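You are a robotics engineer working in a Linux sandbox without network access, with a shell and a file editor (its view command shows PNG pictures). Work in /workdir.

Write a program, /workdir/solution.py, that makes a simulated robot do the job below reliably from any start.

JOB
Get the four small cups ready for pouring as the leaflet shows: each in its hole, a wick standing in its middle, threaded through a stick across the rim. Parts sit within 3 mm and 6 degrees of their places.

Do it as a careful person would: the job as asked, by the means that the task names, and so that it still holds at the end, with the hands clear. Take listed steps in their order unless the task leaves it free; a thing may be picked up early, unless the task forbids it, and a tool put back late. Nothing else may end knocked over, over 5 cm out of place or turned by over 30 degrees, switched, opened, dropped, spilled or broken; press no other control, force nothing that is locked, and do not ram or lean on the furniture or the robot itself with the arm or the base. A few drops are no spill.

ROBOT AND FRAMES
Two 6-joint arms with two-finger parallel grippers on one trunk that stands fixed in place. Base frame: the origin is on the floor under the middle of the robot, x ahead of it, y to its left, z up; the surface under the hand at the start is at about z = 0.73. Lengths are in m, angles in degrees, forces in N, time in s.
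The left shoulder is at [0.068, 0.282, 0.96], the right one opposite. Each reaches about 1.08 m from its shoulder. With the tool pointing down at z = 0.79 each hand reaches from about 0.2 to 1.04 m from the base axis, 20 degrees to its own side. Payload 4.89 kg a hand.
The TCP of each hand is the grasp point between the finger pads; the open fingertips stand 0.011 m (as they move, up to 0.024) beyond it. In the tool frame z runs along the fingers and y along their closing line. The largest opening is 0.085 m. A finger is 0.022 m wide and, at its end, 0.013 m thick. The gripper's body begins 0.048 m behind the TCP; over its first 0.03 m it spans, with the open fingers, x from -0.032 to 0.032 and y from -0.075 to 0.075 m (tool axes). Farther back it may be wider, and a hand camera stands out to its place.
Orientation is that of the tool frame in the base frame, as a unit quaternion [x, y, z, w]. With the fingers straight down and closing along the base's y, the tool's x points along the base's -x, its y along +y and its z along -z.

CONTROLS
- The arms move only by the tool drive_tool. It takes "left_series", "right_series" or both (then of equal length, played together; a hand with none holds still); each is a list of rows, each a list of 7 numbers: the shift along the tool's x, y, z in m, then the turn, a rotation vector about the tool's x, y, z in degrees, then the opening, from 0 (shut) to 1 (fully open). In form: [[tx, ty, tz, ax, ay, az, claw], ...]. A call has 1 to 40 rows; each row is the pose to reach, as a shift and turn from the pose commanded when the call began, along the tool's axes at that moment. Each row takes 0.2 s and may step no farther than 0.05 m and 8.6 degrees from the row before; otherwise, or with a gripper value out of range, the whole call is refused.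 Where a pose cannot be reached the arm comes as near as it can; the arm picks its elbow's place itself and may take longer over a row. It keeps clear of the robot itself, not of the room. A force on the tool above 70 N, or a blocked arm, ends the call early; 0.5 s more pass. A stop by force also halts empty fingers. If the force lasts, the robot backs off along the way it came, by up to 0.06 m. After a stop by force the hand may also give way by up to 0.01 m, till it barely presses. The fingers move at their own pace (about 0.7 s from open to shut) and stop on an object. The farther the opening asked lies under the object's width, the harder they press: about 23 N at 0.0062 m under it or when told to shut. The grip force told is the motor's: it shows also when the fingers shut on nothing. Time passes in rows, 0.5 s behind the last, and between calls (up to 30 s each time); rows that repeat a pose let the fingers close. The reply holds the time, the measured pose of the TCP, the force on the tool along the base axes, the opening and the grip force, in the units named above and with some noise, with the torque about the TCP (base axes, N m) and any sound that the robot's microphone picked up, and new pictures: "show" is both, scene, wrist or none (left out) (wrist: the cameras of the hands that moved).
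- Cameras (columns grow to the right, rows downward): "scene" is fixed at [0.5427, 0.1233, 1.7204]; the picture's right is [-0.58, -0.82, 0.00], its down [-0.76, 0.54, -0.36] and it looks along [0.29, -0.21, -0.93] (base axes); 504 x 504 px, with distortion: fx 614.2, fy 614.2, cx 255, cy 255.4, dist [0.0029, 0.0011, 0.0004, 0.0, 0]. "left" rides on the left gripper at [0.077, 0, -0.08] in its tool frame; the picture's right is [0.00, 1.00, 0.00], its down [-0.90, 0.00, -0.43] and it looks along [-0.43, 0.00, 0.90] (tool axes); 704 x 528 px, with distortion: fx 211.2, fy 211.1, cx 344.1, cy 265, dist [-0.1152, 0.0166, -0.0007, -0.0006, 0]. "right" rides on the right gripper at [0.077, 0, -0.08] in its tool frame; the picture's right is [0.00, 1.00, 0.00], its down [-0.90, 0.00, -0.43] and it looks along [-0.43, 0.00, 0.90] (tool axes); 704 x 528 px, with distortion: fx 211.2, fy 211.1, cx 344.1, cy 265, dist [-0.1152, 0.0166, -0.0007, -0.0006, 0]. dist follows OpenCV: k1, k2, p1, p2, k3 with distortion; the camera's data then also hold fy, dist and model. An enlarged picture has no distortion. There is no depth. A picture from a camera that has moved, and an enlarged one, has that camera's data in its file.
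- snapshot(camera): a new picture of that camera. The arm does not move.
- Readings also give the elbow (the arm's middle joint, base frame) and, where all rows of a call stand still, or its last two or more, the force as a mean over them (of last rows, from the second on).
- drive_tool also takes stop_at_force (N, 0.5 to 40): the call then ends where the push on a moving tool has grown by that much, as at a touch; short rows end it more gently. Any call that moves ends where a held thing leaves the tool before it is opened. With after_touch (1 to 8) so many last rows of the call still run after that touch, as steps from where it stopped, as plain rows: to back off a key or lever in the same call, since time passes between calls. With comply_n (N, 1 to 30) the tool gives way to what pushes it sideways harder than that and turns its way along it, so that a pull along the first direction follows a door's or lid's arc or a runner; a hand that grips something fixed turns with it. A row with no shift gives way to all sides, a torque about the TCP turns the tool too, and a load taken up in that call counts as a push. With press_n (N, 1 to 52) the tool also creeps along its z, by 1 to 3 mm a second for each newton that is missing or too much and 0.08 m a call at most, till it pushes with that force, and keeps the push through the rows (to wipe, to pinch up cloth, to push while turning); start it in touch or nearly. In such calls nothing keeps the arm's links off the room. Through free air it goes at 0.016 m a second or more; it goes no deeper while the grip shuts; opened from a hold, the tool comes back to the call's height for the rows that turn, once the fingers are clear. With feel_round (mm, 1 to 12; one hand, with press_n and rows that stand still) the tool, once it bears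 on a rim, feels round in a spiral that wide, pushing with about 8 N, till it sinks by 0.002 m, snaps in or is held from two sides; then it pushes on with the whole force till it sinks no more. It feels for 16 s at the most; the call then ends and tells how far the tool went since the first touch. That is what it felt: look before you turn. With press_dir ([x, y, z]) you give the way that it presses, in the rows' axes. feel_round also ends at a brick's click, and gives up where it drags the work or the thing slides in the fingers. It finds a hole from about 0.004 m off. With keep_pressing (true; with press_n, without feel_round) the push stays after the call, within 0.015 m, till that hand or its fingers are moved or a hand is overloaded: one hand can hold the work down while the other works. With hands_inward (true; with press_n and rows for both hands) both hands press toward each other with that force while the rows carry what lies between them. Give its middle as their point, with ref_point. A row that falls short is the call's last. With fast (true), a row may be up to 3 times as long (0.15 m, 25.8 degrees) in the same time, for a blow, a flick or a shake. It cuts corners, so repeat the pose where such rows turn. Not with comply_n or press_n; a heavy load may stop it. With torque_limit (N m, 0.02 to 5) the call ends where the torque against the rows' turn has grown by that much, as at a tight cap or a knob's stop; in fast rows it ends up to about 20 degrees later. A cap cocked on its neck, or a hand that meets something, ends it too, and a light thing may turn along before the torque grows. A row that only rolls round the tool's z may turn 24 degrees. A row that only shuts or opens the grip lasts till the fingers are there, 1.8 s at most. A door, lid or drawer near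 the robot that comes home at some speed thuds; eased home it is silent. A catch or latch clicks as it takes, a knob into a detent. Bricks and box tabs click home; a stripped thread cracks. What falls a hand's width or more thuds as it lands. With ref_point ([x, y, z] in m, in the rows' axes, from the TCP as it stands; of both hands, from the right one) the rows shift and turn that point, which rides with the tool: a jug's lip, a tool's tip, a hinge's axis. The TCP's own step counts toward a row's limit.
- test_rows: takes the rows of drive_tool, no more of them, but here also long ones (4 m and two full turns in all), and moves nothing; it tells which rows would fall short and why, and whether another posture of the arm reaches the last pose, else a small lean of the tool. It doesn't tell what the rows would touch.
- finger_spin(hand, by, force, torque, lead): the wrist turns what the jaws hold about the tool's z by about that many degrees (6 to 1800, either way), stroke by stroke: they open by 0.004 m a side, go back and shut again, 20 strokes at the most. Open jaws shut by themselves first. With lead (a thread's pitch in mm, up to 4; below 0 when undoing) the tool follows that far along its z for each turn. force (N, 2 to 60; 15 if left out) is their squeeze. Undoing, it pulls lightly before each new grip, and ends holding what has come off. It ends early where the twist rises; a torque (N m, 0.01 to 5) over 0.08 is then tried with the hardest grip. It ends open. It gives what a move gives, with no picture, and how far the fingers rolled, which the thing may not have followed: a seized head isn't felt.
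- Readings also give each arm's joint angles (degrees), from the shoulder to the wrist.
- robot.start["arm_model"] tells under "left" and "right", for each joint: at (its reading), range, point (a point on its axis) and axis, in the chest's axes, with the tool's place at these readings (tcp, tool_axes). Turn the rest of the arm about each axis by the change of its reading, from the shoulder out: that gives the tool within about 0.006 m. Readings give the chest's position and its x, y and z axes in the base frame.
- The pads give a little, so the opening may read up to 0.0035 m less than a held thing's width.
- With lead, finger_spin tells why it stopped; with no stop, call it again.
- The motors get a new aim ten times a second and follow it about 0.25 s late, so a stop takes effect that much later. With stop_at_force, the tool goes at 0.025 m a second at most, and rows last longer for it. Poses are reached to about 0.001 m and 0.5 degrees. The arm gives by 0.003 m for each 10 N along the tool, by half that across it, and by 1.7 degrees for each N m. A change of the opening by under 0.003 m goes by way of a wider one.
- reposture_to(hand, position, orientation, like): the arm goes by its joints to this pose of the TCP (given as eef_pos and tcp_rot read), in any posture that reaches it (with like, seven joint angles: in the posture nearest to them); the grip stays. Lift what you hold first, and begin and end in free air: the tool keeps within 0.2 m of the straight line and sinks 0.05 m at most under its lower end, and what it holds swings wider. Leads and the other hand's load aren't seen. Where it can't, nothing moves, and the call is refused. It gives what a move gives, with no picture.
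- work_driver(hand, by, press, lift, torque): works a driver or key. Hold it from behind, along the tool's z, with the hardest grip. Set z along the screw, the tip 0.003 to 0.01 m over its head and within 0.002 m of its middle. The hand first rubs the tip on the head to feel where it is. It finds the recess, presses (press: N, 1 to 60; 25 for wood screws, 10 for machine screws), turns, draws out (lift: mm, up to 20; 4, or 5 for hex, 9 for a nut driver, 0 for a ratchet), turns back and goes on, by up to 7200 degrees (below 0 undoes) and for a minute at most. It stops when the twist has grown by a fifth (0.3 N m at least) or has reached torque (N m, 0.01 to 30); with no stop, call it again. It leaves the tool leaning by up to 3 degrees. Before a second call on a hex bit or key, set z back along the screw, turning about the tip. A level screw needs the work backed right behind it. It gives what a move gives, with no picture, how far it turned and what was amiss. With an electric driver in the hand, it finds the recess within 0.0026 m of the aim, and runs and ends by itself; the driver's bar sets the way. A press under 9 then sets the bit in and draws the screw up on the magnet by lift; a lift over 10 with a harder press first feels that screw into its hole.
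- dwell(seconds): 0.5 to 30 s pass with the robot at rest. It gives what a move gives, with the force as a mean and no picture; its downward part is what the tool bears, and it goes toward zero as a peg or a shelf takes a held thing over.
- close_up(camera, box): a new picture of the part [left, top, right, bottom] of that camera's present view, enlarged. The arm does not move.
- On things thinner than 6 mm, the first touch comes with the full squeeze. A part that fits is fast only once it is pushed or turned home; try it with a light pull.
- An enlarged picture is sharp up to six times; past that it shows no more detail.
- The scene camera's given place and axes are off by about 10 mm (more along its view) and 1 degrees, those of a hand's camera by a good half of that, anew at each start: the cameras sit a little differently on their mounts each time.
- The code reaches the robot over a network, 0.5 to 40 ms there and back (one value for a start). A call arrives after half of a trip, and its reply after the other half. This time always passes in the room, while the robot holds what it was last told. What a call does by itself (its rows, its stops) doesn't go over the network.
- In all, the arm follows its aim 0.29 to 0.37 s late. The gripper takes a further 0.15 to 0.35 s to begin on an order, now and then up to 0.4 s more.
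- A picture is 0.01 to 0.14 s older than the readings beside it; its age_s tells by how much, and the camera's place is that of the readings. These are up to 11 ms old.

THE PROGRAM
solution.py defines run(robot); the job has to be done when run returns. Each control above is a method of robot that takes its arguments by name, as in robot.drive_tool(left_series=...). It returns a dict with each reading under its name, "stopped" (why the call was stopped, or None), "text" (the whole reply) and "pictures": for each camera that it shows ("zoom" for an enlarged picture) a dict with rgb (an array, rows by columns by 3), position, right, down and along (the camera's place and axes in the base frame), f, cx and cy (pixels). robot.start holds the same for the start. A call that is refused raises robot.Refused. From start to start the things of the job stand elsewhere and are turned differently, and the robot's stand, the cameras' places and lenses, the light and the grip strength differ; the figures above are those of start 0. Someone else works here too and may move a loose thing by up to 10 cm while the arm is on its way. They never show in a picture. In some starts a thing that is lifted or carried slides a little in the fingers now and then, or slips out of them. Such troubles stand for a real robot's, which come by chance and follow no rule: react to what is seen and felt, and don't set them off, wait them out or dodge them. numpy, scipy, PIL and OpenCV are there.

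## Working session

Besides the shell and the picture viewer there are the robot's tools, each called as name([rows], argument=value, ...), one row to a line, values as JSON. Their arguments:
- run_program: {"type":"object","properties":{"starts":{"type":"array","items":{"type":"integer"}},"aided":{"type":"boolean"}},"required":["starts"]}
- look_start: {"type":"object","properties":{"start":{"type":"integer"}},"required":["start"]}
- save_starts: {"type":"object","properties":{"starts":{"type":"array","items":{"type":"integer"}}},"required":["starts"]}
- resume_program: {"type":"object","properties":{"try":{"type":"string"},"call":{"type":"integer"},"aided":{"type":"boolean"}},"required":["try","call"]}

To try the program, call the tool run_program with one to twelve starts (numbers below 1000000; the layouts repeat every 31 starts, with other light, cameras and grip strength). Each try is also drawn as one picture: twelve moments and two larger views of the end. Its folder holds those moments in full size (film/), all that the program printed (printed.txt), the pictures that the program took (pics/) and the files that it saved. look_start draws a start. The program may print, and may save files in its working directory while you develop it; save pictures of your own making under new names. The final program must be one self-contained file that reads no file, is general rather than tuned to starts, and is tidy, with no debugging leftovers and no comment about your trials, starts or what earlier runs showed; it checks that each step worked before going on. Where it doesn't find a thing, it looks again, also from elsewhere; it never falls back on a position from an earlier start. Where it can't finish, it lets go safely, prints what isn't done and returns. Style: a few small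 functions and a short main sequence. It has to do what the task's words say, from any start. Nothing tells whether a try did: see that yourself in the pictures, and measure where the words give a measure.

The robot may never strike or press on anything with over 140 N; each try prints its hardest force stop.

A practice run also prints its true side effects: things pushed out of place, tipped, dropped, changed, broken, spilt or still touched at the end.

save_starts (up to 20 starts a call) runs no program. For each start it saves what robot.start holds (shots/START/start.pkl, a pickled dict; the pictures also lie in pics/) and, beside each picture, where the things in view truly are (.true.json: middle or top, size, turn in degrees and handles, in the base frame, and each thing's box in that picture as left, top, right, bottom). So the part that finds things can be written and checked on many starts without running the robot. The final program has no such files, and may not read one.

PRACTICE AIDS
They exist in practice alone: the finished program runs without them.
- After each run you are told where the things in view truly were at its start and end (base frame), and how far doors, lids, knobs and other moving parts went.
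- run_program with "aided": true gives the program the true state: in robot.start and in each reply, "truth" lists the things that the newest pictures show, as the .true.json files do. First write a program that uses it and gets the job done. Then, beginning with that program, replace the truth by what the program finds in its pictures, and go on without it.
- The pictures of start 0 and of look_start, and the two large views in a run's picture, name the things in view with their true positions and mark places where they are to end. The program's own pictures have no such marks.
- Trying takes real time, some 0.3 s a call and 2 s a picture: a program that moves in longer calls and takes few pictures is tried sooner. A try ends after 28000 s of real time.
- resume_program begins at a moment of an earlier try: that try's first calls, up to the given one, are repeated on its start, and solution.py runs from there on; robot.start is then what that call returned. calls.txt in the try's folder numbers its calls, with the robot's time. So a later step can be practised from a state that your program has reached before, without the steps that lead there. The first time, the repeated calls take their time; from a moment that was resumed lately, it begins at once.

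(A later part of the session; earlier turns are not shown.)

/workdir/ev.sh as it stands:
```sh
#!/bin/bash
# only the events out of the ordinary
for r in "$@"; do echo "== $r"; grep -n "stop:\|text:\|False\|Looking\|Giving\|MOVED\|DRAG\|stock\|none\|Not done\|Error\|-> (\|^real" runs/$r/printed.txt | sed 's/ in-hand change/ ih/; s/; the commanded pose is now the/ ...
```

run_program(starts=[52,54,55,58,59,39,63,62], aided=true)

```text
start 52: the program ran to its end; ended at 787 s after 433 calls; force stops 0; side effects: none; picture: runs/028_start52/film.png
truly, at the start (base frame, m): small paper cup middle [0.885, -0.067, 0.77], turned -21.0 degrees; long wick middle [0.72, 0.245, 0.784], turned 0.0 degrees; drilled craft stick middle [0.713, -0.26, 0.752], turned -90.0 degrees; small paper cup middle [0.845, 0.12, 0.77], turned 40.0 degrees; long wick middle [0.763, 0.197, 0.784], turned 0.0 degrees; drilled craft stick middle [0.74, -0.343, 0.737], turned -141.0 degrees; small paper cup middle [0.855, -0.164, 0.77], turned 148.0 degrees; long wick middle [0.806, 0.245, 0.784], turned 0.0 degrees; drilled craft stick middle [0.814, -0.348, 0.737], turned 112.0 degrees; small paper cup middle [0.845, 0.037, 0.77], turned 120.0 degrees; long wick middle [0.849, 0.197, 0.784], turned 0.0 degrees; drilled craft stick middle [0.947, -0.314, 0.732], turned 22.0 degrees; polka dot cup holder middle [0.737, -0.005, 0.753], turned -90.0 degrees; cup board middle [0.785, -0.02, 0.74], turned -90.0 degrees
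truly, at the end (base frame, m): small paper cup middle [0.737, 0.119, 0.778], turned -6.0 degrees; long wick middle [0.737, 0.119, 0.797], turned -12.0 degrees; drilled craft stick middle [0.737, -0.131, 0.811], turned 180.0 degrees; small paper cup middle [0.736, 0.037, 0.778], turned 44.0 degrees; long wick middle [0.737, -0.046, 0.797], turned -11.0 degrees; drilled craft stick middle [0.738, 0.037, 0.811], turned 180.0 degrees; small paper cup middle [0.738, -0.047, 0.778], turned 159.0 degrees; long wick middle [0.737, -0.13, 0.797], turned -27.0 degrees; drilled craft stick middle [0.739, -0.046, 0.811], turned 179.0 degrees; small paper cup middle [0.737, -0.13, 0.778], turned 106.0 degrees; long wick middle [0.736, 0.037, 0.797], turned -11.0 degrees; drilled craft stick middle [0.738, 0.118, 0.811], turned 0.0 degrees; door middle [0.05, -0.672, 0.999], turned to 0.0 degrees (shut 0.0, open 100.0)
truly, parts that move: door turns from 0 (shut) to 100 (open) degrees: 0 at the start, 0 to 0 on the way, 0 at the end
true y180.0 t0
    see  yellow cup [116, 117] True 0.61/0.58 (736.9 -129.2 747.3 y-44.7 t0.0) err [-0.1  0.8  0.3] true y106.0 t0
    see  wick [116, 117] True 0.61/0.68 (736.0 -129.4 752.3 y-44.6 t0.0) err [-1.   0.6  0.3] true y-27.0 t0
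  => yellow cup 3 True [0.6 0.1] old
  => wick 3 True [-0.3 -0.2] old
  => stick 3 True [-0.1 -1.1] new
    see  holder [118, 119] True 0.78 (737.7 -4.5 767.2 y0.5 t0.0) err [0.7 0.5 0.2] true y-90.0 t0
    see  stick [118, 119] True 0.70/0.75 (737.3 118.2 810.7 y0.3 t0.0) err [-0.7  0.2 -0.3] true y0.0 t0
    see  orange cup [118, 119] True 0.70 (736.8 119.7 747.2 y45.6 t0.0) err [-0.2  0.7  0.2] true y-6.0 t0
    see  wick [118, 119] True 0.57/0.61 (736.6 119.2 752.2 y-29.6 t0.0) err [-0.4  0.2  0.2] true y-12.0 t0
  => orange cup 0 True [ 0.3 -0.3] old
  => wick 0 True [ 0.1 -0.8] old
  => stick 0 True [ 0.8 -1.8] old
    see  holder [120, 121] True 0.69 (736.8 -3.9 767.2 y0.4 t0.0) err [-0.2  1.   0.2] true y-90.0 t0
    see  stick [120, 121] True 0.64/0.72 (737.5 37.3 809.6 y0.2 t0.3) err [-0.5  0.3 -1.4] true y180.0 t0
    see  green cup [120, 121] True 0.55/0.60 (736.1 38.1 747.3 y-29.1 t0.0) err [0.1 1.1 0.3] true y44.0 t0
    see  wick [120, 121] True 0.47/0.60 (735.4 36.4 750.3 y-30.0 t0.9) err [-0.2  0.1 -1.7] true y-11.0 t1
  => green cup 1 True [-0.4  0.5] old
  => wick 1 True [-0.8 -0.6] old
  => stick 1 True [ 1.1 -0.2] old
    see  holder [122, 123] True 0.82 (736.1 -4.4 767.2 y0.4 t0.0) err [-0.9  0.5  0.2] true y-90.0 t0
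    see  stick [122, 123] True 0.74/0.76 (737.8 -45.8 810.8 y-0.1 t0.0) err [-1.2  0.2 -0.2] true y179.0 t0
    see  blue cup [122, 123] True 0.67 (737.6 -46.0 747.3 y30.3 t0.0) err [-0.4  1.   0.3] true y159.0 t0
    see  wick [122, 123] True 0.59/0.68 (736.1 -46.5 751.5 y-29.4 t0.6) err [-0.6 -0.  -0.5] true y-11.0 t1
  => blue cup 2 True [ 1.2 -0. ] old
  => wick 2 True [-0.1 -0.2] old
  => stick 2 True [1.4 0.2] old
    see  holder [124, 125] True 0.87 (735.7 -4.6 767.2 y0.4 t0.0) err [-1.3  0.4  0.2] true y-90.0 t0
    see  stick [124, 125] True 0.68/0.73 (735.6 -130.2 810.8 y0.3 t0.0) err [-1.4  0.8 -0.2] true y180.0 t0
    see  yellow cup [124, 125] True 0.65 (737.0 -129.1 747.3 y-44.7 t0.0) err [0.  0.9 0.3] true y106.0 t0
    see  wick [124, 125] True 0.62 (736.3 -129.4 752.3 y-44.6 t0.0) err [-0.7  0.6  0.3] true y-27.0 t0
  => yellow cup 3 True [ 0.5 -0. ] old
  => wick 3 True [-0.3 -0.4] old
  => stick 3 True [-1.  -1.2] old
real 1781 cpu 133 clock 787 calls 433 pictures 126

start 54: the program ran to its end; ended at 795 s after 432 calls; force stops 0; side effects: none; picture: runs/028_start54/film.png
truly, at the start (base frame, m): small paper cup middle [0.845, -0.096, 0.77], turned 0.0 degrees; long wick middle [0.72, 0.195, 0.784], turned 0.0 degrees; drilled craft stick middle [0.692, -0.317, 0.74], turned -147.0 degrees; small paper cup middle [0.831, 0.091, 0.77], turned 80.0 degrees; long wick middle [0.763, 0.147, 0.784], turned 0.0 degrees; drilled craft stick middle [0.936, -0.399, 0.732], turned -157.0 degrees; small paper cup middle [0.858, -0.204, 0.77], turned -26.0 degrees; long wick middle [0.806, 0.195, 0.784], turned 0.0 degrees; drilled craft stick middle [0.786, -0.416, 0.732], turned 19.0 degrees; small paper cup middle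 [0.845, -0.013, 0.77], turned 120.0 degrees; long wick middle [0.849, 0.147, 0.784], turned 0.0 degrees; drilled craft stick middle [0.927, -0.318, 0.737], turned -161.0 degrees; polka dot cup holder middle [0.737, -0.055, 0.753], turned -90.0 degrees; cup board middle [0.785, -0.07, 0.74], turned -90.0 degrees
truly, at the end (base frame, m): small paper cup middle [0.737, 0.069, 0.778], turned 4.0 degrees; long wick middle [0.737, -0.179, 0.797], turned -27.0 degrees; drilled craft stick middle [0.737, -0.18, 0.811], turned -180.0 degrees; small paper cup middle [0.737, -0.014, 0.778], turned 97.0 degrees; long wick middle [0.737, -0.013, 0.797], turned -5.0 degrees; drilled craft stick middle [0.737, 0.069, 0.811], turned -180.0 degrees; small paper cup middle [0.737, -0.097, 0.778], turned -12.0 degrees; long wick middle [0.737, -0.097, 0.797], turned -12.0 degrees; drilled craft stick middle [0.737, -0.013, 0.811], turned 0.0 degrees; small paper cup middle [0.736, -0.179, 0.778], turned 122.0 degrees; long wick middle [0.737, 0.069, 0.797], turned -12.0 degrees; drilled craft stick middle [0.738, -0.097, 0.811], turned -180.0 degrees
4 810.7 y0.1 t0.0) err [-0.6  0.6 -0.3] true y-180.0 t0
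    see  yellow cup [137, 138] True 0.62 (736.4 -178.4 747.2 y-105.3 t0.0) err [0.4 0.6 0.2] true y122.0 t0
    see  wick [137, 138] True 0.69 (737.2 -178.7 752.2 y-44.7 t0.0) err [0.2 0.3 0.2] true y-27.0 t0
  => yellow cup 3 True [-0.9  1.1] old
  => wick 3 True [-0.1  0.7] old
  => stick 3 True [-0.9  0.1] new
    see  holder [139, 140] True 0.71 (737.0 -55.1 767.0 y-0.1 t0.0) err [ 0.  -0.1  0. ] true y-90.0 t0
    see  stick [139, 140] True 0.69/0.72 (736.9 69.4 810.6 y-0.0 t0.0) err [-0.1  0.4 -0.4] true y-180.0 t0
    see  orange cup [139, 140] True 0.63 (737.4 69.1 747.1 y30.2 t0.0) err [0.4 0.1 0.1] true y4.0 t0
    see  wick [139, 140] True 0.68 (736.7 68.8 752.1 y-30.0 t0.0) err [-0.3 -0.2  0.1] true y-12.0 t0
  => orange cup 0 True [ 0.1 -0.3] old
  => wick 0 True [-0.6 -0.6] old
  => stick 0 True [-0.4  0. ] old
    see  holder [141, 142] True 0.80 (737.2 -55.2 767.0 y-0.1 t0.0) err [ 0.2 -0.2  0. ] true y-90.0 t0
    see  stick [141, 142] True 0.71/0.75 (738.0 -13.3 810.6 y-0.4 t0.0) err [ 1.  -0.3 -0.4] true y0.0 t0
    see  green cup [141, 142] True 0.66 (737.5 -13.3 747.1 y-30.0 t0.0) err [0.5 0.7 0.1] true y97.0 t0
    see  wick [141, 142] True 0.71 (736.8 -13.3 752.1 y-30.4 t0.0) err [-0.2 -0.3  0.1] true y-5.0 t0
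  => green cup 1 True [0.2 0.4] old
  => wick 1 True [-0.5  0.4] old
  => stick 1 True [0.7 0.4] old
    see  holder [143, 144] True 0.79 (737.4 -54.9 767.0 y-0.1 t0.0) err [0.4 0.1 0. ] true y-90.0 t0
    see  stick [143, 144] True 0.75/0.76 (737.6 -96.7 810.6 y0.1 t0.0) err [-0.4  0.3 -0.4] true y-180.0 t0
    see  blue cup [143, 144] True 0.66 (737.7 -96.5 747.1 y29.9 t0.0) err [0.7 0.5 0.1] true y-12.0 t0
    see  wick [143, 144] True 0.65 (737.3 -96.5 752.1 y-30.1 t0.0) err [0.3 0.5 0.1] true y-12.0 t0
  => blue cup 2 True [ 0.4 -0.2] old
  => wick 2 True [-0.  -0.2] old
  => stick 2 True [ 0.3 -0.3] old
    see  holder [145, 146] True 0.80 (737.2 -54.7 767.0 y-0.0 t0.0) err [0.2 0.3 0. ] true y-90.0 t0
    see  stick [145, 146] True 0.71/0.73 (736.3 -179.3 810.7 y0.2 t0.0) err [-0.7  0.7 -0.3] true y-180.0 t0
    see  yellow cup [145, 146] True 0.64 (736.2 -178.4 747.2 y-105.3 t0.0) err [0.2 0.6 0.2] true y122.0 t0
    see  wick [145, 146] True 0.68 (737.2 -178.8 752.2 y-44.7 t0.0) err [0.2 0.2 0.2] true y-27.0 t0
  => yellow cup 3 True [-0.9  0.8] old
  => wick 3 True [0.1 0.4] old
  => stick 3 True [-0.8 -0.1] old
real 1753 cpu 153 clock 796 calls 432 pictures 147

start 55: the program ran to its end; ended at 927 s after 513 calls; force stops 0; side effects: none; picture: runs/028_start55/film.png
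truly, at the start (base frame, m): small paper cup middle [0.845, -0.097, 0.77], turned 0.0 degrees; long wick middle [0.72, 0.195, 0.784], turned 0.0 degrees; drilled craft stick middle [0.692, -0.374, 0.74], turned 25.0 degrees; small paper cup middle [0.845, 0.069, 0.77], turned 40.0 degrees; long wick middle [0.763, 0.147, 0.784], turned 0.0 degrees; drilled craft stick middle [0.906, -0.277, 0.738], turned 38.0 degrees; small paper cup middle [0.88, -0.187, 0.77], turned 34.0 degrees; long wick middle [0.806, 0.195, 0.784], turned 0.0 degrees; drilled craft stick middle [0.809, -0.31, 0.752], turned -90.0 degrees; small paper cup middle [0.845, -0.014, 0.77], turned 120.0 degrees; long wick middle [0.849, 0.147, 0.784], turned 0.0 degrees; drilled craft stick middle [0.946, -0.377, 0.732], turned 141.0 degrees; polka dot cup holder middle [0.737, -0.055, 0.753], turned -90.0 degrees; cup board middle [0.785, -0.07, 0.74], turned -90.0 degrees
truly, at the end (base frame, m): small paper cup middle [0.737, 0.069, 0.778], turned 2.0 degrees; long wick middle [0.737, -0.179, 0.797], turned -27.0 degrees; drilled craft stick middle [0.737, -0.179, 0.811], turned 0.0 degrees; small paper cup middle [0.736, -0.013, 0.778], turned 48.0 degrees; long wick middle [0.736, -0.014, 0.797], turned -12.0 degrees; drilled craft stick middle [0.737, -0.013, 0.811], turned 0.0 degrees; small paper cup middle [0.736, -0.097, 0.778], turned 50.0 degrees; long wick middle [0.736, -0.097, 0.797], turned -12.0 degrees; drilled craft stick middle [0.737, 0.07, 0.811], turned 180.0 degrees; small paper cup middle [0.736, -0.178, 0.778], turned 108.0 degrees; long wick middle [0.737, 0.07, 0.797], turned -12.0 degrees; drilled craft stick middle [0.737, -0.097, 0.811], turned 180.0 degrees
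79.1 810.8 y0.1 t0.0) err [-0.3 -0.1 -0.2] true y0.0 t0
    see  yellow cup [144, 145] True 0.79 (736.2 -178.2 747.3 y-44.7 t0.0) err [ 0.2 -0.2  0.3] true y108.0 t0
    see  wick [144, 145] True 0.77 (736.6 -178.8 752.3 y-44.6 t0.0) err [-0.4  0.2  0.3] true y-27.0 t0
  => yellow cup 3 True [-0.5  1.4] old
  => wick 3 True [-0.2  0.8] old
  => stick 3 True [-0.1  0.5] new
    see  holder [146, 147] True 0.83 (736.9 -55.0 767.2 y0.0 t0.0) err [-0.1 -0.   0.2] true y-90.0 t0
    see  stick [146, 147] True 0.78 (737.6 69.6 810.8 y-0.0 t0.0) err [ 0.6 -0.4 -0.2] true y180.0 t0
    see  orange cup [146, 147] True 0.80 (737.3 69.1 747.3 y29.9 t0.0) err [0.3 0.1 0.3] true y2.0 t0
    see  wick [146, 147] True 0.82 (737.4 69.7 752.3 y-30.1 t0.0) err [ 0.4 -0.3  0.3] true y-12.0 t0
  => orange cup 0 True [ 0.3 -0.4] old
  => wick 0 True [0.5 0.3] old
  => stick 0 True [0.7 0.1] old
    see  holder [148, 149] True 0.82 (736.8 -55.3 767.2 y-0.0 t0.0) err [-0.2 -0.3  0.2] true y-90.0 t0
    see  stick [148, 149] True 0.76 (737.5 -13.0 810.8 y0.2 t0.0) err [ 0.5 -0.  -0.2] true y0.0 t0
    see  green cup [148, 149] True 0.71 (735.8 -13.2 747.3 y-30.1 t0.0) err [-0.2 -0.2  0.3] true y48.0 t0
    see  wick [148, 149] True 0.80 (736.2 -14.0 752.3 y-30.0 t0.0) err [ 0.2 -0.   0.3] true y-12.0 t0
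  => green cup 1 True [-1.   0.5] old
  => wick 1 True [-0.7 -0.3] old
  => stick 1 True [0.7 0.7] old
    see  holder [150, 151] True 0.84 (737.0 -54.6 767.2 y0.0 t0.0) err [0.  0.4 0.2] true y-90.0 t0
    see  stick [150, 151] True 0.74/0.80 (736.3 -96.7 810.8 y0.1 t0.0) err [-0.7  0.3 -0.2] true y180.0 t0
    see  blue cup [150, 151] True 0.67 (736.1 -97.1 747.3 y30.0 t0.0) err [ 0.1 -0.1  0.3] true y50.0 t0
    see  wick [150, 151] True 0.74 (736.5 -96.3 752.3 y-30.1 t0.0) err [0.5 0.7 0.3] true y-12.0 t0
  => blue cup 2 True [-0.9 -1. ] old
  => wick 2 True [-0.5 -0.2] old
  => stick 2 True [-0.7 -0.6] old
    see  holder [152, 153] True 0.80 (736.7 -54.7 767.2 y0.0 t0.0) err [-0.3  0.3  0.2] true y-90.0 t0
    see  stick [152, 153] True 0.74/0.81 (736.6 -179.1 810.8 y0.2 t0.0) err [-0.4 -0.1 -0.2] true y0.0 t0
    see  yellow cup [152, 153] True 0.72 (736.3 -178.3 747.3 y-44.7 t0.0) err [ 0.3 -0.3  0.3] true y108.0 t0
    see  wick [152, 153] True 0.84 (736.7 -178.9 752.3 y-44.6 t0.0) err [-0.3  0.1  0.3] true y-27.0 t0
  => yellow cup 3 True [-0.6  0.8] old
  => wick 3 True [-0.2  0.2] old
  => stick 3 True [-0.2  0. ] old
real 1973 cpu 137 clock 927 calls 513 pictures 154

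start 58: the program ran to its end; ended at 886 s after 489 calls; force stops 0; side effects: none; picture: runs/028_start58/film.png
truly, at the start (base frame, m): small paper cup middle [0.913, -0.074, 0.766], turned 149.0 degrees; long wick middle [0.72, 0.245, 0.784], turned 0.0 degrees; drilled craft stick middle [0.686, -0.306, 0.74], turned 152.0 degrees; small paper cup middle [0.845, 0.12, 0.77], turned 40.0 degrees; long wick middle [0.763, 0.197, 0.784], turned 0.0 degrees; drilled craft stick middle [0.654, -0.211, 0.737], turned -37.0 degrees; small paper cup middle [0.925, -0.177, 0.761], turned 168.0 degrees; long wick middle [0.806, 0.245, 0.784], turned 0.0 degrees; drilled craft stick middle [0.734, -0.351, 0.737], turned 59.0 degrees; small paper cup middle [0.845, 0.037, 0.77], turned 120.0 degrees; long wick middle [0.849, 0.197, 0.784], turned 0.0 degrees; drilled craft stick middle [0.874, -0.342, 0.738], turned -38.0 degrees; polka dot cup holder middle [0.737, -0.005, 0.753], turned -90.0 degrees; cup board middle [0.785, -0.02, 0.74], turned -90.0 degrees
truly, at the end (base frame, m): small paper cup middle [0.737, 0.121, 0.778], turned 165.0 degrees; long wick middle [0.737, -0.047, 0.797], turned -12.0 degrees; drilled craft stick middle [0.737, -0.13, 0.811], turned -180.0 degrees; small paper cup middle [0.737, 0.036, 0.778], turned 42.0 degrees; long wick middle [0.737, 0.121, 0.797], turned -12.0 degrees; drilled craft stick middle [0.737, 0.036, 0.811], turned -1.0 degrees; small paper cup middle [0.736, -0.047, 0.778], turned 80.0 degrees; long wick middle [0.736, -0.13, 0.797], turned -27.0 degrees; drilled craft stick middle [0.737, -0.047, 0.811], turned 0.0 degrees; small paper cup middle [0.736, -0.129, 0.778], turned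 107.0 degrees; long wick middle [0.737, 0.036, 0.797], turned -12.0 degrees; drilled craft stick middle [0.738, 0.12, 0.811], turned 0.0 degrees; door middle [0.05, -0.672, 0.999], turned to 0.0 degrees (shut 0.0, open 100.0)
truly, parts that move: door turns from 0 (shut) to 100 (open) degrees: 0 at the start, 0 to 0 on the way, 0 at the end
 y-0.1 t0.0) err [-1.6  0.5 -0.2] true y-180.0 t0
    see  yellow cup [139, 140] True 0.71 (735.5 -129.1 747.3 y-45.0 t0.0) err [-0.5 -0.1  0.3] true y107.0 t0
    see  wick [139, 140] True 0.77 (734.9 -129.7 752.3 y-45.0 t0.0) err [-1.1  0.3  0.3] true y-27.0 t0
  => yellow cup 3 True [-1.1  0.2] old
  => wick 3 True [-1.7 -0.4] old
  => stick 3 True [-1.2 -0.2] new
    see  holder [141, 142] True 0.88 (736.3 -5.2 767.1 y-0.1 t0.1) err [-0.7 -0.2  0.1] true y-90.0 t0
    see  stick [141, 142] True 0.79 (737.7 119.9 810.5 y0.1 t0.0) err [-0.3 -0.1 -0.5] true y0.0 t0
    see  orange cup [141, 142] True 0.76 (737.0 120.6 747.0 y45.0 t0.0) err [-0.  -0.4  0. ] true y165.0 t0
    see  wick [141, 142] True 0.73 (736.7 120.5 752.0 y-29.8 t0.0) err [-0.3 -0.5  0. ] true y-12.0 t0
  => orange cup 0 True [0.4 1.4] old
  => wick 0 True [0.1 1.2] old
  => stick 0 True [1.1 0.6] old
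    see  holder [143, 144] True 0.85 (736.5 -5.0 767.1 y-0.1 t0.1) err [-0.5 -0.   0.1] true y-90.0 t0
    see  stick [143, 144] True 0.79 (735.9 36.0 810.6 y-0.9 t0.0) err [-1.1  0.  -0.4] true y-1.0 t0
    see  green cup [143, 144] True 0.74 (736.2 35.9 747.1 y-30.2 t0.0) err [-0.8 -0.1  0.1] true y42.0 t0
    see  wick [143, 144] True 0.75 (736.2 35.8 752.1 y-29.9 t0.0) err [-0.8 -0.2  0.1] true y-12.0 t0
  => green cup 1 True [-0.3 -0.6] old
  => wick 1 True [-0.3 -0.7] old
  => stick 1 True [-0.7 -0.4] old
    see  holder [145, 146] True 0.84 (736.5 -4.5 767.1 y-0.1 t0.1) err [-0.5  0.5  0.1] true y-90.0 t0
    see  stick [145, 146] True 0.79 (736.0 -46.5 810.7 y0.1 t0.0) err [-1.   0.5 -0.3] true y0.0 t0
    see  blue cup [145, 146] True 0.74 (735.5 -46.9 747.2 y29.8 t0.0) err [-0.5  0.1  0.2] true y80.0 t0
    see  wick [145, 146] True 0.75 (736.4 -46.8 752.2 y-30.1 t0.0) err [-0.6  0.2  0.2] true y-12.0 t0
  => blue cup 2 True [-1.  -0.9] old
  => wick 2 True [-0.1 -0.8] old
  => stick 2 True [-0.5 -0.5] old
    see  holder [147, 148] True 0.85 (736.8 -4.6 767.1 y-0.1 t0.1) err [-0.2  0.3  0.1] true y-90.0 t0
    see  stick [147, 148] True 0.75/0.77 (736.4 -129.4 810.8 y-0.0 t0.0) err [-0.6  0.6 -0.2] true y-180.0 t0
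    see  yellow cup [147, 148] True 0.71 (735.6 -129.0 747.3 y-45.0 t0.0) err [-0.4  0.   0.3] true y107.0 t0
    see  wick [147, 148] True 0.77 (735.0 -129.6 752.3 y-45.0 t0.0) err [-1.   0.4  0.3] true y-27.0 t0
  => yellow cup 3 True [-1.1  0.2] old
  => wick 3 True [-1.7 -0.5] old
  => stick 3 True [-0.2 -0.3] old
real 1841 cpu 132 clock 886 calls 489 pictures 149

start 59: the program ran to its end; ended at 868 s after 497 calls; force stops 0; side effects: none; picture: runs/028_start59/film.png
truly, at the start (base frame, m): small paper cup middle [0.845, -0.096, 0.77], turned 0.0 degrees; long wick middle [0.72, 0.195, 0.784], turned 0.0 degrees; drilled craft stick middle [0.697, -0.358, 0.74], turned 168.0 degrees; small paper cup middle [0.845, 0.07, 0.77], turned 40.0 degrees; long wick middle [0.763, 0.147, 0.784], turned 0.0 degrees; drilled craft stick middle [0.772, -0.403, 0.737], turned 112.0 degrees; small paper cup middle [0.916, -0.185, 0.765], turned 163.0 degrees; long wick middle [0.806, 0.195, 0.784], turned 0.0 degrees; drilled craft stick middle [0.859, -0.402, 0.737], turned 70.0 degrees; small paper cup middle [0.845, -0.013, 0.77], turned 120.0 degrees; long wick middle [0.849, 0.147, 0.784], turned 0.0 degrees; drilled craft stick middle [0.905, -0.305, 0.738], turned -56.0 degrees; polka dot cup holder middle [0.737, -0.055, 0.753], turned -90.0 degrees; cup board middle [0.785, -0.07, 0.74], turned -90.0 degrees
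truly, at the end (base frame, m): small paper cup middle [0.737, 0.069, 0.778], turned 5.0 degrees; long wick middle [0.737, -0.096, 0.797], turned 0.0 degrees; drilled craft stick middle [0.738, -0.098, 0.811], turned 180.0 degrees; small paper cup middle [0.736, -0.014, 0.778], turned 42.0 degrees; long wick middle [0.736, -0.014, 0.797], turned -11.0 degrees; drilled craft stick middle [0.735, -0.013, 0.811], turned -179.0 degrees; small paper cup middle [0.737, -0.097, 0.778], turned 178.0 degrees; long wick middle [0.738, -0.18, 0.797], turned -26.0 degrees; drilled craft stick middle [0.737, 0.069, 0.811], turned 0.0 degrees; small paper cup middle [0.736, -0.18, 0.778], turned 122.0 degrees; long wick middle [0.737, 0.07, 0.797], turned -11.0 degrees; drilled craft stick middle [0.738, -0.179, 0.811], turned 0.0 degrees
7] true y0.0 t0
    see  yellow cup [128, 129] True 0.58/0.63 (736.0 -179.5 746.8 y30.3 t0.0) err [ 0.   0.5 -0.2] true y122.0 t0
    see  wick [128, 129] True 0.62 (737.5 -179.1 751.8 y-44.8 t0.0) err [-0.5  0.9 -0.2] true y-26.0 t0
  => yellow cup 3 True [-0.8 -0.4] old
  => wick 3 True [0.7 0.1] old
  => stick 3 True [0.8 0. ] new
    see  holder [130, 131] True 0.78 (737.4 -55.1 766.7 y0.3 t0.0) err [ 0.4 -0.1 -0.3] true y-90.0 t0
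    see  stick [130, 131] True 0.74/0.77 (737.0 69.3 810.2 y0.4 t0.0) err [ 0.   0.3 -0.8] true y0.0 t0
    see  orange cup [130, 131] True 0.67 (737.0 68.4 746.7 y30.4 t0.0) err [ 0.  -0.6 -0.3] true y5.0 t0
    see  wick [130, 131] True 0.71 (736.4 69.7 751.7 y-30.2 t0.0) err [-0.6 -0.3 -0.3] true y-11.0 t0
  => orange cup 0 True [ 0.3 -0.9] old
  => wick 0 True [-0.3  0.3] old
  => stick 0 True [ 0.3 -0. ] old
    see  holder [132, 133] True 0.81 (737.1 -55.1 766.7 y0.3 t0.0) err [ 0.1 -0.1 -0.3] true y-90.0 t0
    see  stick [132, 133] True 0.71/0.74 (735.5 -12.9 810.3 y1.3 t0.0) err [ 0.5  0.1 -0.7] true y-179.0 t0
    see  green cup [132, 133] True 0.63 (735.9 -13.9 746.8 y-29.9 t0.0) err [-0.1  0.1 -0.2] true y42.0 t0
    see  wick [132, 133] True 0.69 (735.7 -13.8 751.8 y-29.8 t0.0) err [-0.3  0.2 -0.2] true y-11.0 t0
  => green cup 1 True [-1.  -0.3] old
  => wick 1 True [-1.2 -0.2] old
  => stick 1 True [-1.4  0.7] old
    see  holder [134, 135] True 0.80 (736.7 -54.8 766.7 y0.2 t0.0) err [-0.3  0.2 -0.3] true y-90.0 t0
    see  stick [134, 135] True 0.68/0.72 (738.2 -97.5 810.3 y0.0 t0.0) err [ 0.2  0.5 -0.7] true y180.0 t0
    see  blue cup [134, 135] True 0.58/0.59 (737.1 -97.3 746.8 y29.8 t0.0) err [ 0.1 -0.3 -0.2] true y178.0 t0
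    see  wick [134, 135] True 0.58/0.62 (736.5 -96.4 751.8 y-30.1 t0.0) err [-0.5 -0.4 -0.2] true y0.0 t0
  => blue cup 2 True [ 0.2 -1. ] old
  => wick 2 True [-0.4 -0.1] old
  => stick 2 True [ 1.3 -1.2] old
    see  holder [136, 137] True 0.72 (735.8 -54.8 766.7 y0.3 t0.0) err [-1.2  0.2 -0.3] true y-90.0 t0
    see  stick [136, 137] True 0.66/0.71 (737.6 -179.2 810.3 y0.5 t0.0) err [-0.4 -0.2 -0.7] true y0.0 t0
    see  yellow cup [136, 137] True 0.57/0.60 (735.9 -179.7 746.8 y30.3 t0.0) err [-0.1  0.3 -0.2] true y122.0 t0
    see  wick [136, 137] True 0.61/0.72 (736.9 -179.9 752.4 y-44.8 t0.6) err [-1.   0.6  0.4] true y-26.0 t0
  => yellow cup 3 True [-0.6 -0.3] old
  => wick 3 True [ 0.5 -0.2] old
  => stick 3 True [1.1 0.2] old
real 1862 cpu 104 clock 868 calls 497 pictures 138

start 39: the program ran to its end; ended at 754 s after 407 calls; force stops 0; side effects: none; picture: runs/028_start39/film.png
truly, at the start (base frame, m): small paper cup middle [0.845, -0.046, 0.77], turned 0.0 degrees; long wick middle [0.72, 0.245, 0.784], turned 0.0 degrees; drilled craft stick middle [0.666, -0.28, 0.736], turned 79.0 degrees; small paper cup middle [0.845, 0.12, 0.77], turned 40.0 degrees; long wick middle [0.763, 0.197, 0.784], turned 0.0 degrees; drilled craft stick middle [0.898, -0.263, 0.738], turned -107.0 degrees; small paper cup middle [0.888, -0.148, 0.77], turned 72.0 degrees; long wick middle [0.806, 0.245, 0.784], turned 0.0 degrees; drilled craft stick middle [0.889, -0.331, 0.738], turned -10.0 degrees; small paper cup middle [0.845, 0.037, 0.77], turned 120.0 degrees; long wick middle [0.849, 0.197, 0.784], turned 0.0 degrees; drilled craft stick middle [0.857, -0.26, 0.752], turned -90.0 degrees
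truly, at the end (base frame, m): small paper cup middle [0.737, 0.119, 0.778], turned 20.0 degrees; long wick middle [0.736, -0.047, 0.797], turned -12.0 degrees; drilled craft stick middle [0.737, 0.036, 0.811], turned 0.0 degrees; small paper cup middle [0.737, 0.036, 0.778], turned 41.0 degrees; long wick middle [0.736, -0.13, 0.797], turned -27.0 degrees; drilled craft stick middle [0.735, -0.046, 0.811], turned 179.0 degrees; small paper cup middle [0.737, -0.047, 0.778], turned 84.0 degrees; long wick middle [0.736, 0.12, 0.797], turned -12.0 degrees; drilled craft stick middle [0.735, -0.129, 0.811], turned 0.0 degrees; small paper cup middle [0.737, -0.13, 0.778], turned 106.0 degrees; long wick middle [0.736, 0.037, 0.797], turned -12.0 degrees; drilled craft stick middle [0.736, 0.119, 0.811], turned 180.0 degrees; door middle [0.05, -0.672, 0.999], turned to 0.0 degrees (shut 0.0, open 100.0)
truly, parts that move: door turns from 0 (shut) to 100 (open) degrees: 0 at the start, 0 to 0 on the way, 0 at the end
0.3 t0.0) err [ 0.6 -0.2 -0.4] true y0.0 t0
    see  yellow cup [111, 112] True 0.65 (737.1 -129.6 747.1 y-45.0 t0.0) err [0.1 0.4 0.1] true y106.0 t0
    see  wick [111, 112] True 0.72 (735.9 -129.6 752.1 y-45.6 t0.0) err [-0.1  0.4  0.1] true y-27.0 t0
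  => yellow cup 3 True [-0.1 -0.2] old
  => wick 3 True [-1.3 -0.2] old
  => stick 3 True [-1.6  0.1] new
    see  holder [113, 114] True 0.81 (736.5 -5.0 767.0 y-0.2 t0.0) err [-0.5 -0.  -0. ] true y-90.0 t0
    see  stick [113, 114] True 0.75/0.77 (736.0 119.1 810.6 y-0.4 t0.0) err [ 0.   0.1 -0.4] true y180.0 t0
    see  orange cup [113, 114] True 0.67 (737.1 119.6 747.1 y44.7 t0.0) err [0.1 0.6 0.1] true y20.0 t0
    see  wick [113, 114] True 0.75 (735.9 120.1 752.1 y-30.0 t0.0) err [-0.1  0.1  0.1] true y-12.0 t0
  => orange cup 0 True [0.2 0.1] old
  => wick 0 True [-1.1  0.6] old
  => stick 0 True [-0.9 -0.4] old
    see  holder [115, 116] True 0.74 (737.0 -4.9 767.0 y-0.2 t0.0) err [ 0.   0.1 -0. ] true y-90.0 t0
    see  stick [115, 116] True 0.65/0.72 (737.0 36.3 810.6 y-0.1 t0.0) err [ 0.   0.3 -0.4] true y0.0 t0
    see  green cup [115, 116] True 0.56/0.55 (737.1 36.2 747.1 y-30.1 t0.0) err [0.1 0.2 0.1] true y41.0 t0
    see  wick [115, 116] True 0.72 (736.3 36.9 752.1 y-30.2 t0.0) err [ 0.3 -0.1  0.1] true y-12.0 t0
  => green cup 1 True [-0.  -0.3] old
  => wick 1 True [-0.9  0.3] old
  => stick 1 True [-0.2 -0.3] old
    see  holder [117, 118] True 0.75 (737.3 -5.0 767.0 y-0.1 t0.0) err [ 0.3  0.  -0. ] true y-90.0 t0
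    see  stick [117, 118] True 0.70/0.75 (735.7 -45.7 810.6 y-0.6 t0.0) err [ 0.7  0.3 -0.4] true y179.0 t0
    see  blue cup [117, 118] True 0.63 (737.2 -46.7 747.1 y29.8 t0.0) err [0.2 0.3 0.1] true y84.0 t0
    see  wick [117, 118] True 0.70 (736.4 -46.7 752.1 y-30.3 t0.0) err [0.4 0.3 0.1] true y-12.0 t0
  => blue cup 2 True [ 0.  -0.3] old
  => wick 2 True [-0.8 -0.2] old
  => stick 2 True [-1.5  0.7] old
    see  holder [119, 120] True 0.79 (737.4 -4.9 767.0 y-0.1 t0.0) err [ 0.4  0.1 -0. ] true y-90.0 t0
    see  stick [119, 120] True 0.68/0.74 (735.5 -129.2 810.6 y-0.2 t0.0) err [ 0.5 -0.2 -0.4] true y0.0 t0
    see  yellow cup [119, 120] True 0.62 (737.1 -129.5 747.1 y-45.0 t0.0) err [0.1 0.5 0.1] true y106.0 t0
    see  wick [119, 120] True 0.76 (735.8 -129.6 752.1 y-45.6 t0.0) err [-0.2  0.4  0.1] true y-27.0 t0
  => yellow cup 3 True [-0.1 -0.1] old
  => wick 3 True [-1.4 -0.2] old
  => stick 3 True [-1.7  0.2] old
real 1645 cpu 97 clock 754 calls 407 pictures 121

start 63: the program ran to its end; ended at 796 s after 446 calls; force stops 0; side effects: none; picture: runs/028_start63/film.png
truly, at the start (base frame, m): small paper cup middle [0.929, -0.094, 0.761], turned 177.0 degrees; long wick middle [0.72, 0.195, 0.784], turned 0.0 degrees; drilled craft stick middle [0.658, -0.361, 0.737], turned -116.0 degrees; small paper cup middle [0.845, 0.07, 0.77], turned 40.0 degrees; long wick middle [0.763, 0.147, 0.784], turned 0.0 degrees; drilled craft stick middle [0.769, -0.389, 0.732], turned 178.0 degrees; small paper cup middle [0.92, -0.242, 0.761], turned -103.0 degrees; long wick middle [0.806, 0.195, 0.784], turned 0.0 degrees; drilled craft stick middle [0.809, -0.31, 0.752], turned -90.0 degrees; small paper cup middle [0.845,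 -0.013, 0.77], turned 120.0 degrees; long wick middle [0.849, 0.147, 0.784], turned 0.0 degrees; drilled craft stick middle [0.934, -0.38, 0.732], turned -133.0 degrees; polka dot cup holder middle [0.737, -0.055, 0.753], turned -90.0 degrees; cup board middle [0.785, -0.07, 0.74], turned -90.0 degrees
truly, at the end (base frame, m): small paper cup middle [0.736, 0.07, 0.778], turned -169.0 degrees; long wick middle [0.737, -0.18, 0.797], turned -27.0 degrees; drilled craft stick middle [0.737, -0.098, 0.811], turned 179.0 degrees; small paper cup middle [0.737, -0.014, 0.778], turned 41.0 degrees; long wick middle [0.736, -0.098, 0.797], turned -12.0 degrees; drilled craft stick middle [0.737, -0.18, 0.811], turned -180.0 degrees; small paper cup middle [0.736, -0.097, 0.778], turned -89.0 degrees; long wick middle [0.737, -0.013, 0.797], turned -12.0 degrees; drilled craft stick middle [0.737, -0.014, 0.811], turned 180.0 degrees; small paper cup middle [0.736, -0.18, 0.778], turned 121.0 degrees; long wick middle [0.737, 0.069, 0.797], turned -12.0 degrees; drilled craft stick middle [0.737, 0.07, 0.811], turned 180.0 degrees
rr [-0.5 -0.2 -0.3] true y-180.0 t0
    see  yellow cup [115, 116] True 0.72 (736.0 -180.1 747.2 y29.6 t0.0) err [-0.  -0.1  0.2] true y121.0 t0
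    see  wick [115, 116] True 0.79 (736.5 -179.9 752.2 y-45.3 t0.0) err [-0.5  0.1  0.2] true y-27.0 t0
  => yellow cup 3 True [-1. -1.] old
  => wick 3 True [-0.5 -0.8] old
  => stick 3 True [-0.4 -1.1] new
    see  holder [117, 118] True 0.79 (736.5 -55.1 767.0 y-0.3 t0.0) err [-0.5 -0.1 -0. ] true y-90.0 t0
    see  stick [117, 118] True 0.75 (737.1 70.2 810.5 y-0.2 t0.0) err [ 0.1  0.2 -0.5] true y180.0 t0
    see  orange cup [117, 118] True 0.73 (735.9 70.2 747.0 y29.8 t0.0) err [-0.1  0.2  0. ] true y-169.0 t0
    see  wick [117, 118] True 0.76 (736.9 69.0 752.0 y-29.8 t0.0) err [-0.1  0.   0. ] true y-12.0 t0
  => orange cup 0 True [-1.2  0.8] old
  => wick 0 True [-0.2 -0.3] old
  => stick 0 True [0.  0.8] old
    see  holder [119, 120] True 0.83 (736.9 -55.4 767.0 y-0.2 t0.0) err [-0.1 -0.4 -0. ] true y-90.0 t0
    see  stick [119, 120] True 0.72/0.76 (736.7 -14.7 810.6 y-0.2 t0.0) err [-0.3 -0.7 -0.4] true y180.0 t0
    see  green cup [119, 120] True 0.65 (737.4 -14.0 747.1 y-30.6 t0.0) err [0.4 0.  0.1] true y41.0 t0
    see  wick [119, 120] True 0.82 (737.2 -13.5 752.1 y-30.2 t0.0) err [ 0.2 -0.5  0.1] true y-12.0 t0
  => green cup 1 True [ 0.4 -0.1] old
  => wick 1 True [0.2 0.3] old
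  => stick 1 True [-0.3 -0.8] old
    see  holder [121, 122] True 0.73 (737.5 -55.1 767.0 y-0.1 t0.0) err [ 0.5 -0.1 -0. ] true y-90.0 t0
    see  stick [121, 122] True 0.73/0.77 (736.6 -97.8 810.6 y-0.7 t0.0) err [-0.4  0.2 -0.4] true y179.0 t0
    see  blue cup [121, 122] True 0.71 (736.0 -97.0 747.1 y29.5 t0.0) err [-0.  -0.   0.1] true y-89.0 t0
    see  wick [121, 122] True 0.74 (736.6 -97.9 752.1 y-30.0 t0.0) err [0.6 0.1 0.1] true y-12.0 t0
  => blue cup 2 True [-1.5 -0.4] old
  => wick 2 True [-0.8 -1.3] old
  => stick 2 True [-0.8 -1.1] old
    see  holder [123, 124] True 0.82 (737.3 -54.9 767.0 y-0.1 t0.0) err [ 0.3  0.1 -0. ] true y-90.0 t0
    see  stick [123, 124] True 0.72/0.76 (736.5 -180.4 810.7 y-0.2 t0.0) err [-0.5 -0.4 -0.3] true y-180.0 t0
    see  yellow cup [123, 124] True 0.69 (735.9 -180.2 747.2 y29.6 t0.0) err [-0.1 -0.2  0.2] true y121.0 t0
    see  wick [123, 124] True 0.80 (736.4 -180.0 752.2 y-45.3 t0.0) err [-0.6 -0.   0.2] true y-27.0 t0
  => yellow cup 3 True [-1.1 -0.8] old
  => wick 3 True [-0.6 -0.6] old
  => stick 3 True [-0.5 -0.9] old
real 1679 cpu 96 clock 796 calls 446 pictures 125

start 62: the program ran to its end; ended at 909 s after 493 calls; force stops 0; side effects: none; picture: runs/028_start62/film.png
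truly, at the start (base frame, m): small paper cup middle [0.895, -0.046, 0.77], turned 0.0 degrees; long wick middle [0.77, 0.245, 0.784], turned 0.0 degrees; drilled craft stick middle [0.705, -0.357, 0.732], turned 101.0 degrees; small paper cup middle [0.895, 0.12, 0.77], turned 40.0 degrees; long wick middle [0.813, 0.197, 0.784], turned 0.0 degrees; drilled craft stick middle [0.803, -0.332, 0.736], turned 0.0 degrees; small paper cup middle [0.895, -0.129, 0.77], turned 80.0 degrees; long wick middle [0.856, 0.245, 0.784], turned 0.0 degrees; drilled craft stick middle [0.999, -0.315, 0.732], turned -118.0 degrees; small paper cup middle [0.895, 0.037, 0.77], turned 120.0 degrees; long wick middle [0.899, 0.197, 0.784], turned 0.0 degrees; drilled craft stick middle [0.958, -0.215, 0.738], turned -39.0 degrees; polka dot cup holder middle [0.787, -0.005, 0.753], turned -90.0 degrees
truly, at the end (base frame, m): small paper cup middle [0.786, 0.119, 0.778], turned 2.0 degrees; long wick middle [0.786, -0.129, 0.797], turned -11.0 degrees; drilled craft stick middle [0.786, 0.118, 0.811], turned -179.0 degrees; small paper cup middle [0.787, 0.037, 0.778], turned 48.0 degrees; long wick middle [0.786, 0.119, 0.797], turned -11.0 degrees; drilled craft stick middle [0.787, -0.13, 0.811], turned 0.0 degrees; small paper cup middle [0.787, -0.047, 0.778], turned 95.0 degrees; long wick middle [0.786, 0.038, 0.797], turned -12.0 degrees; drilled craft stick middle [0.787, -0.047, 0.811], turned -180.0 degrees; small paper cup middle [0.787, -0.129, 0.778], turned 122.0 degrees; long wick middle [0.787, -0.047, 0.797], turned -11.0 degrees; drilled craft stick middle [0.785, 0.037, 0.811], turned 0.0 degrees; door middle [0.1, -0.672, 0.999], turned to 0.0 degrees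 (shut 0.0, open 100.0)
truly, parts that move: door turns from 0 (shut) to 100 (open) degrees: 0 at the start, 0 to 0 on the way, 0 at the end
r [-0.4  0.  -0.5] true y0.0 t0
    see  yellow cup [140, 141] True 0.66 (786.7 -128.9 747.0 y-30.2 t0.0) err [-0.3  0.1  0. ] true y122.0 t0
    see  wick [140, 141] True 0.71 (786.1 -128.9 752.0 y-29.5 t0.0) err [0.1 0.1 0. ] true y-11.0 t0
  => yellow cup 3 True [-0.1  0.4] old
  => wick 3 True [-0.7  0.3] old
  => stick 3 True [-0.2 -0.8] new
    see  holder [142, 143] True 0.85 (786.5 -5.2 767.0 y-0.1 t0.0) err [-0.5 -0.2 -0. ] true y-90.0 t0
    see  stick [142, 143] True 0.68/0.72 (786.3 117.9 810.6 y0.8 t0.0) err [ 0.3 -0.1 -0.4] true y-179.0 t0
    see  orange cup [142, 143] True 0.66 (786.1 119.5 747.1 y29.9 t0.0) err [0.1 0.5 0.1] true y2.0 t0
    see  wick [142, 143] True 0.73 (785.3 119.1 752.1 y-29.7 t0.0) err [-0.7  0.1  0.1] true y-11.0 t0
  => orange cup 0 True [-0.6  0.2] old
  => wick 0 True [-1.4 -0.3] old
  => stick 0 True [-0.4 -1.4] old
    see  holder [144, 145] True 0.80 (786.8 -5.1 767.0 y-0.1 t0.0) err [-0.2 -0.1 -0. ] true y-90.0 t0
    see  stick [144, 145] True 0.69/0.71 (784.7 37.1 810.6 y0.2 t0.0) err [-0.3  0.1 -0.4] true y0.0 t0
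    see  green cup [144, 145] True 0.60/0.58 (786.7 36.5 747.1 y-29.6 t0.0) err [-0.3 -0.5  0.1] true y48.0 t0
    see  wick [144, 145] True 0.74 (786.0 37.6 752.1 y-30.0 t0.0) err [-0.  -0.4  0.1] true y-12.0 t0
  => green cup 1 True [-0.1  0.1] old
  => wick 1 True [-0.9  1.2] old
  => stick 1 True [-2.1  0.7] old
    see  holder [146, 147] True 0.86 (786.9 -4.9 767.0 y-0.1 t0.0) err [-0.1  0.1 -0. ] true y-90.0 t0
    see  stick [146, 147] True 0.70/0.72 (787.3 -46.6 810.6 y0.3 t0.0) err [ 0.3  0.4 -0.4] true y-180.0 t0
    see  blue cup [146, 147] True 0.66 (786.8 -47.3 747.1 y30.2 t0.0) err [-0.2 -0.3  0.1] true y95.0 t0
    see  wick [146, 147] True 0.63 (786.4 -46.9 752.1 y-29.7 t0.0) err [-0.6  0.1  0.1] true y-11.0 t0
  => blue cup 2 True [-0.1 -0.8] old
  => wick 2 True [-0.5 -0.5] old
  => stick 2 True [ 0.4 -0.2] old
    see  holder [148, 149] True 0.85 (786.9 -4.9 767.0 y-0.1 t0.0) err [-0.1  0.1 -0. ] true y-90.0 t0
    see  stick [148, 149] True 0.70/0.71 (786.6 -130.1 810.5 y0.0 t0.0) err [-0.4 -0.1 -0.5] true y0.0 t0
    see  yellow cup [148, 149] True 0.68 (786.7 -129.0 747.0 y-30.2 t0.0) err [-0.3 -0.   0. ] true y122.0 t0
    see  wick [148, 149] True 0.70 (786.2 -129.1 752.0 y-29.5 t0.0) err [ 0.2 -0.1  0. ] true y-11.0 t0
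  => yellow cup 3 True [-0.1  0.4] old
  => wick 3 True [-0.6  0.3] old
  => stick 3 True [-0.3 -0.7] old
real 1915 cpu 158 clock 909 calls 493 pictures 150
```

```bash
cd /workdir; ./ev.sh 028_start{52,54,55,58,59,39,63,62} | grep -v "held thing left the tool.* [78][0-9][0-9]\.[0-9 ]\] \[\|stock\|^[0-9]*:real" ; for r in 52 59; do grep -n "release at" runs/028_start$r/printed.txt | tail -8;  grep -c "see held" runs/028_start$r/printed.txt; done
```

```text
== 028_start52
108:  => wick 1 False [-0.4  1.9] new
== 028_start54
63:    see held yellow cup [54] False 0.35 (737.4 -179.3 777.2 y29.8 t0.3) err [ 1.5 -0.2 30.2] true y122.0 t0 ih [-0.  -0.1  0.3] [-0.  0. -0.] w53.6
64:Looking again: the yellow cup is not in the fingers as it was.
== 028_start55
39:    see  green cup [38] False 0.10 (844.9 69.6 739.2 y0.0 t0.0) err [  2.9 -30.4   0.2] true y38.0 t0
40:Looking again: the green cup is not where it was.
153:  => wick 0 False [-1.5  0.8] new
== 028_start58
51:      stop: row 10 (right hand): the held thing left the tool; the commanded pose is now th [ 925.4 -177.3  908. ] [0.0, -0.5, 0.6]
52:Looking again: the right hand was stopped: row 10 (right hand): the held thing left the tool measured one.
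== 028_start59
94:  => wick 2 False [-1.1  0. ] new
120:  => wick 1 False [-1.8  0.5] new
144:  => wick 0 False [-0.4  0.6] new
== 028_start39
== 028_start63
168:  DRAG right (769.3 -388.8 731.5 y-1.8 t0.0) -> (768.3 -418.8 731.5 y-1.8 t0.0) (np.float64(88.1993161442359), array([ 0., -0.,  0.])) call 387
== 028_start62
39:Looking again: the left hand was stopped: row 8 (left hand): the held thing left the tool measured one.
193:  DRAG right (802.7 -331.9 736.3 y-0.3 t33.7) -> (802.5 -361.9 731.5 y-0.3 t0.0) (np.float64(89.71103009897196), array([ 0., -0.,  0.])) call 433
91:    release at [-0.1 -0.1 -1.1] touch call 219
103:    release at [-0.4  0.4 -0.8] touch call 239
115:    release at [-1.1 -0.3 -0.4] touch call 261
127:    release at [-0.1 -0.4 -0.4] touch call 283
140:    release at [ 0.3 -1.7 -0.3] no touch call 312
155:    release at [ 1.5  0.5 -0. ] no touch call 345
170:    release at [ 1.3 -0.1  1.3] no touch call 378
185:    release at [-0.3 -0.6 -0. ] no touch call 407
26
115:    release at [-0.1  0.3 -0.6] touch call 271
127:    release at [ 0.8 -0.2 -0.2] touch call 295
139:    release at [-0.4  0.4 -0.8] touch call 314
151:    release at [ 0.2  0.7 -0.5] touch call 335
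165:    release at [ 0.3 -0.6 -0.3] no touch call 371
180:    release at [ 0.8  1.6 -0.4] no touch call 403
195:    release at [ 0.8 -1.3 -0.2] no touch call 437
210:    release at [-0.8  0.4 -0.3] no touch call 471
32
```

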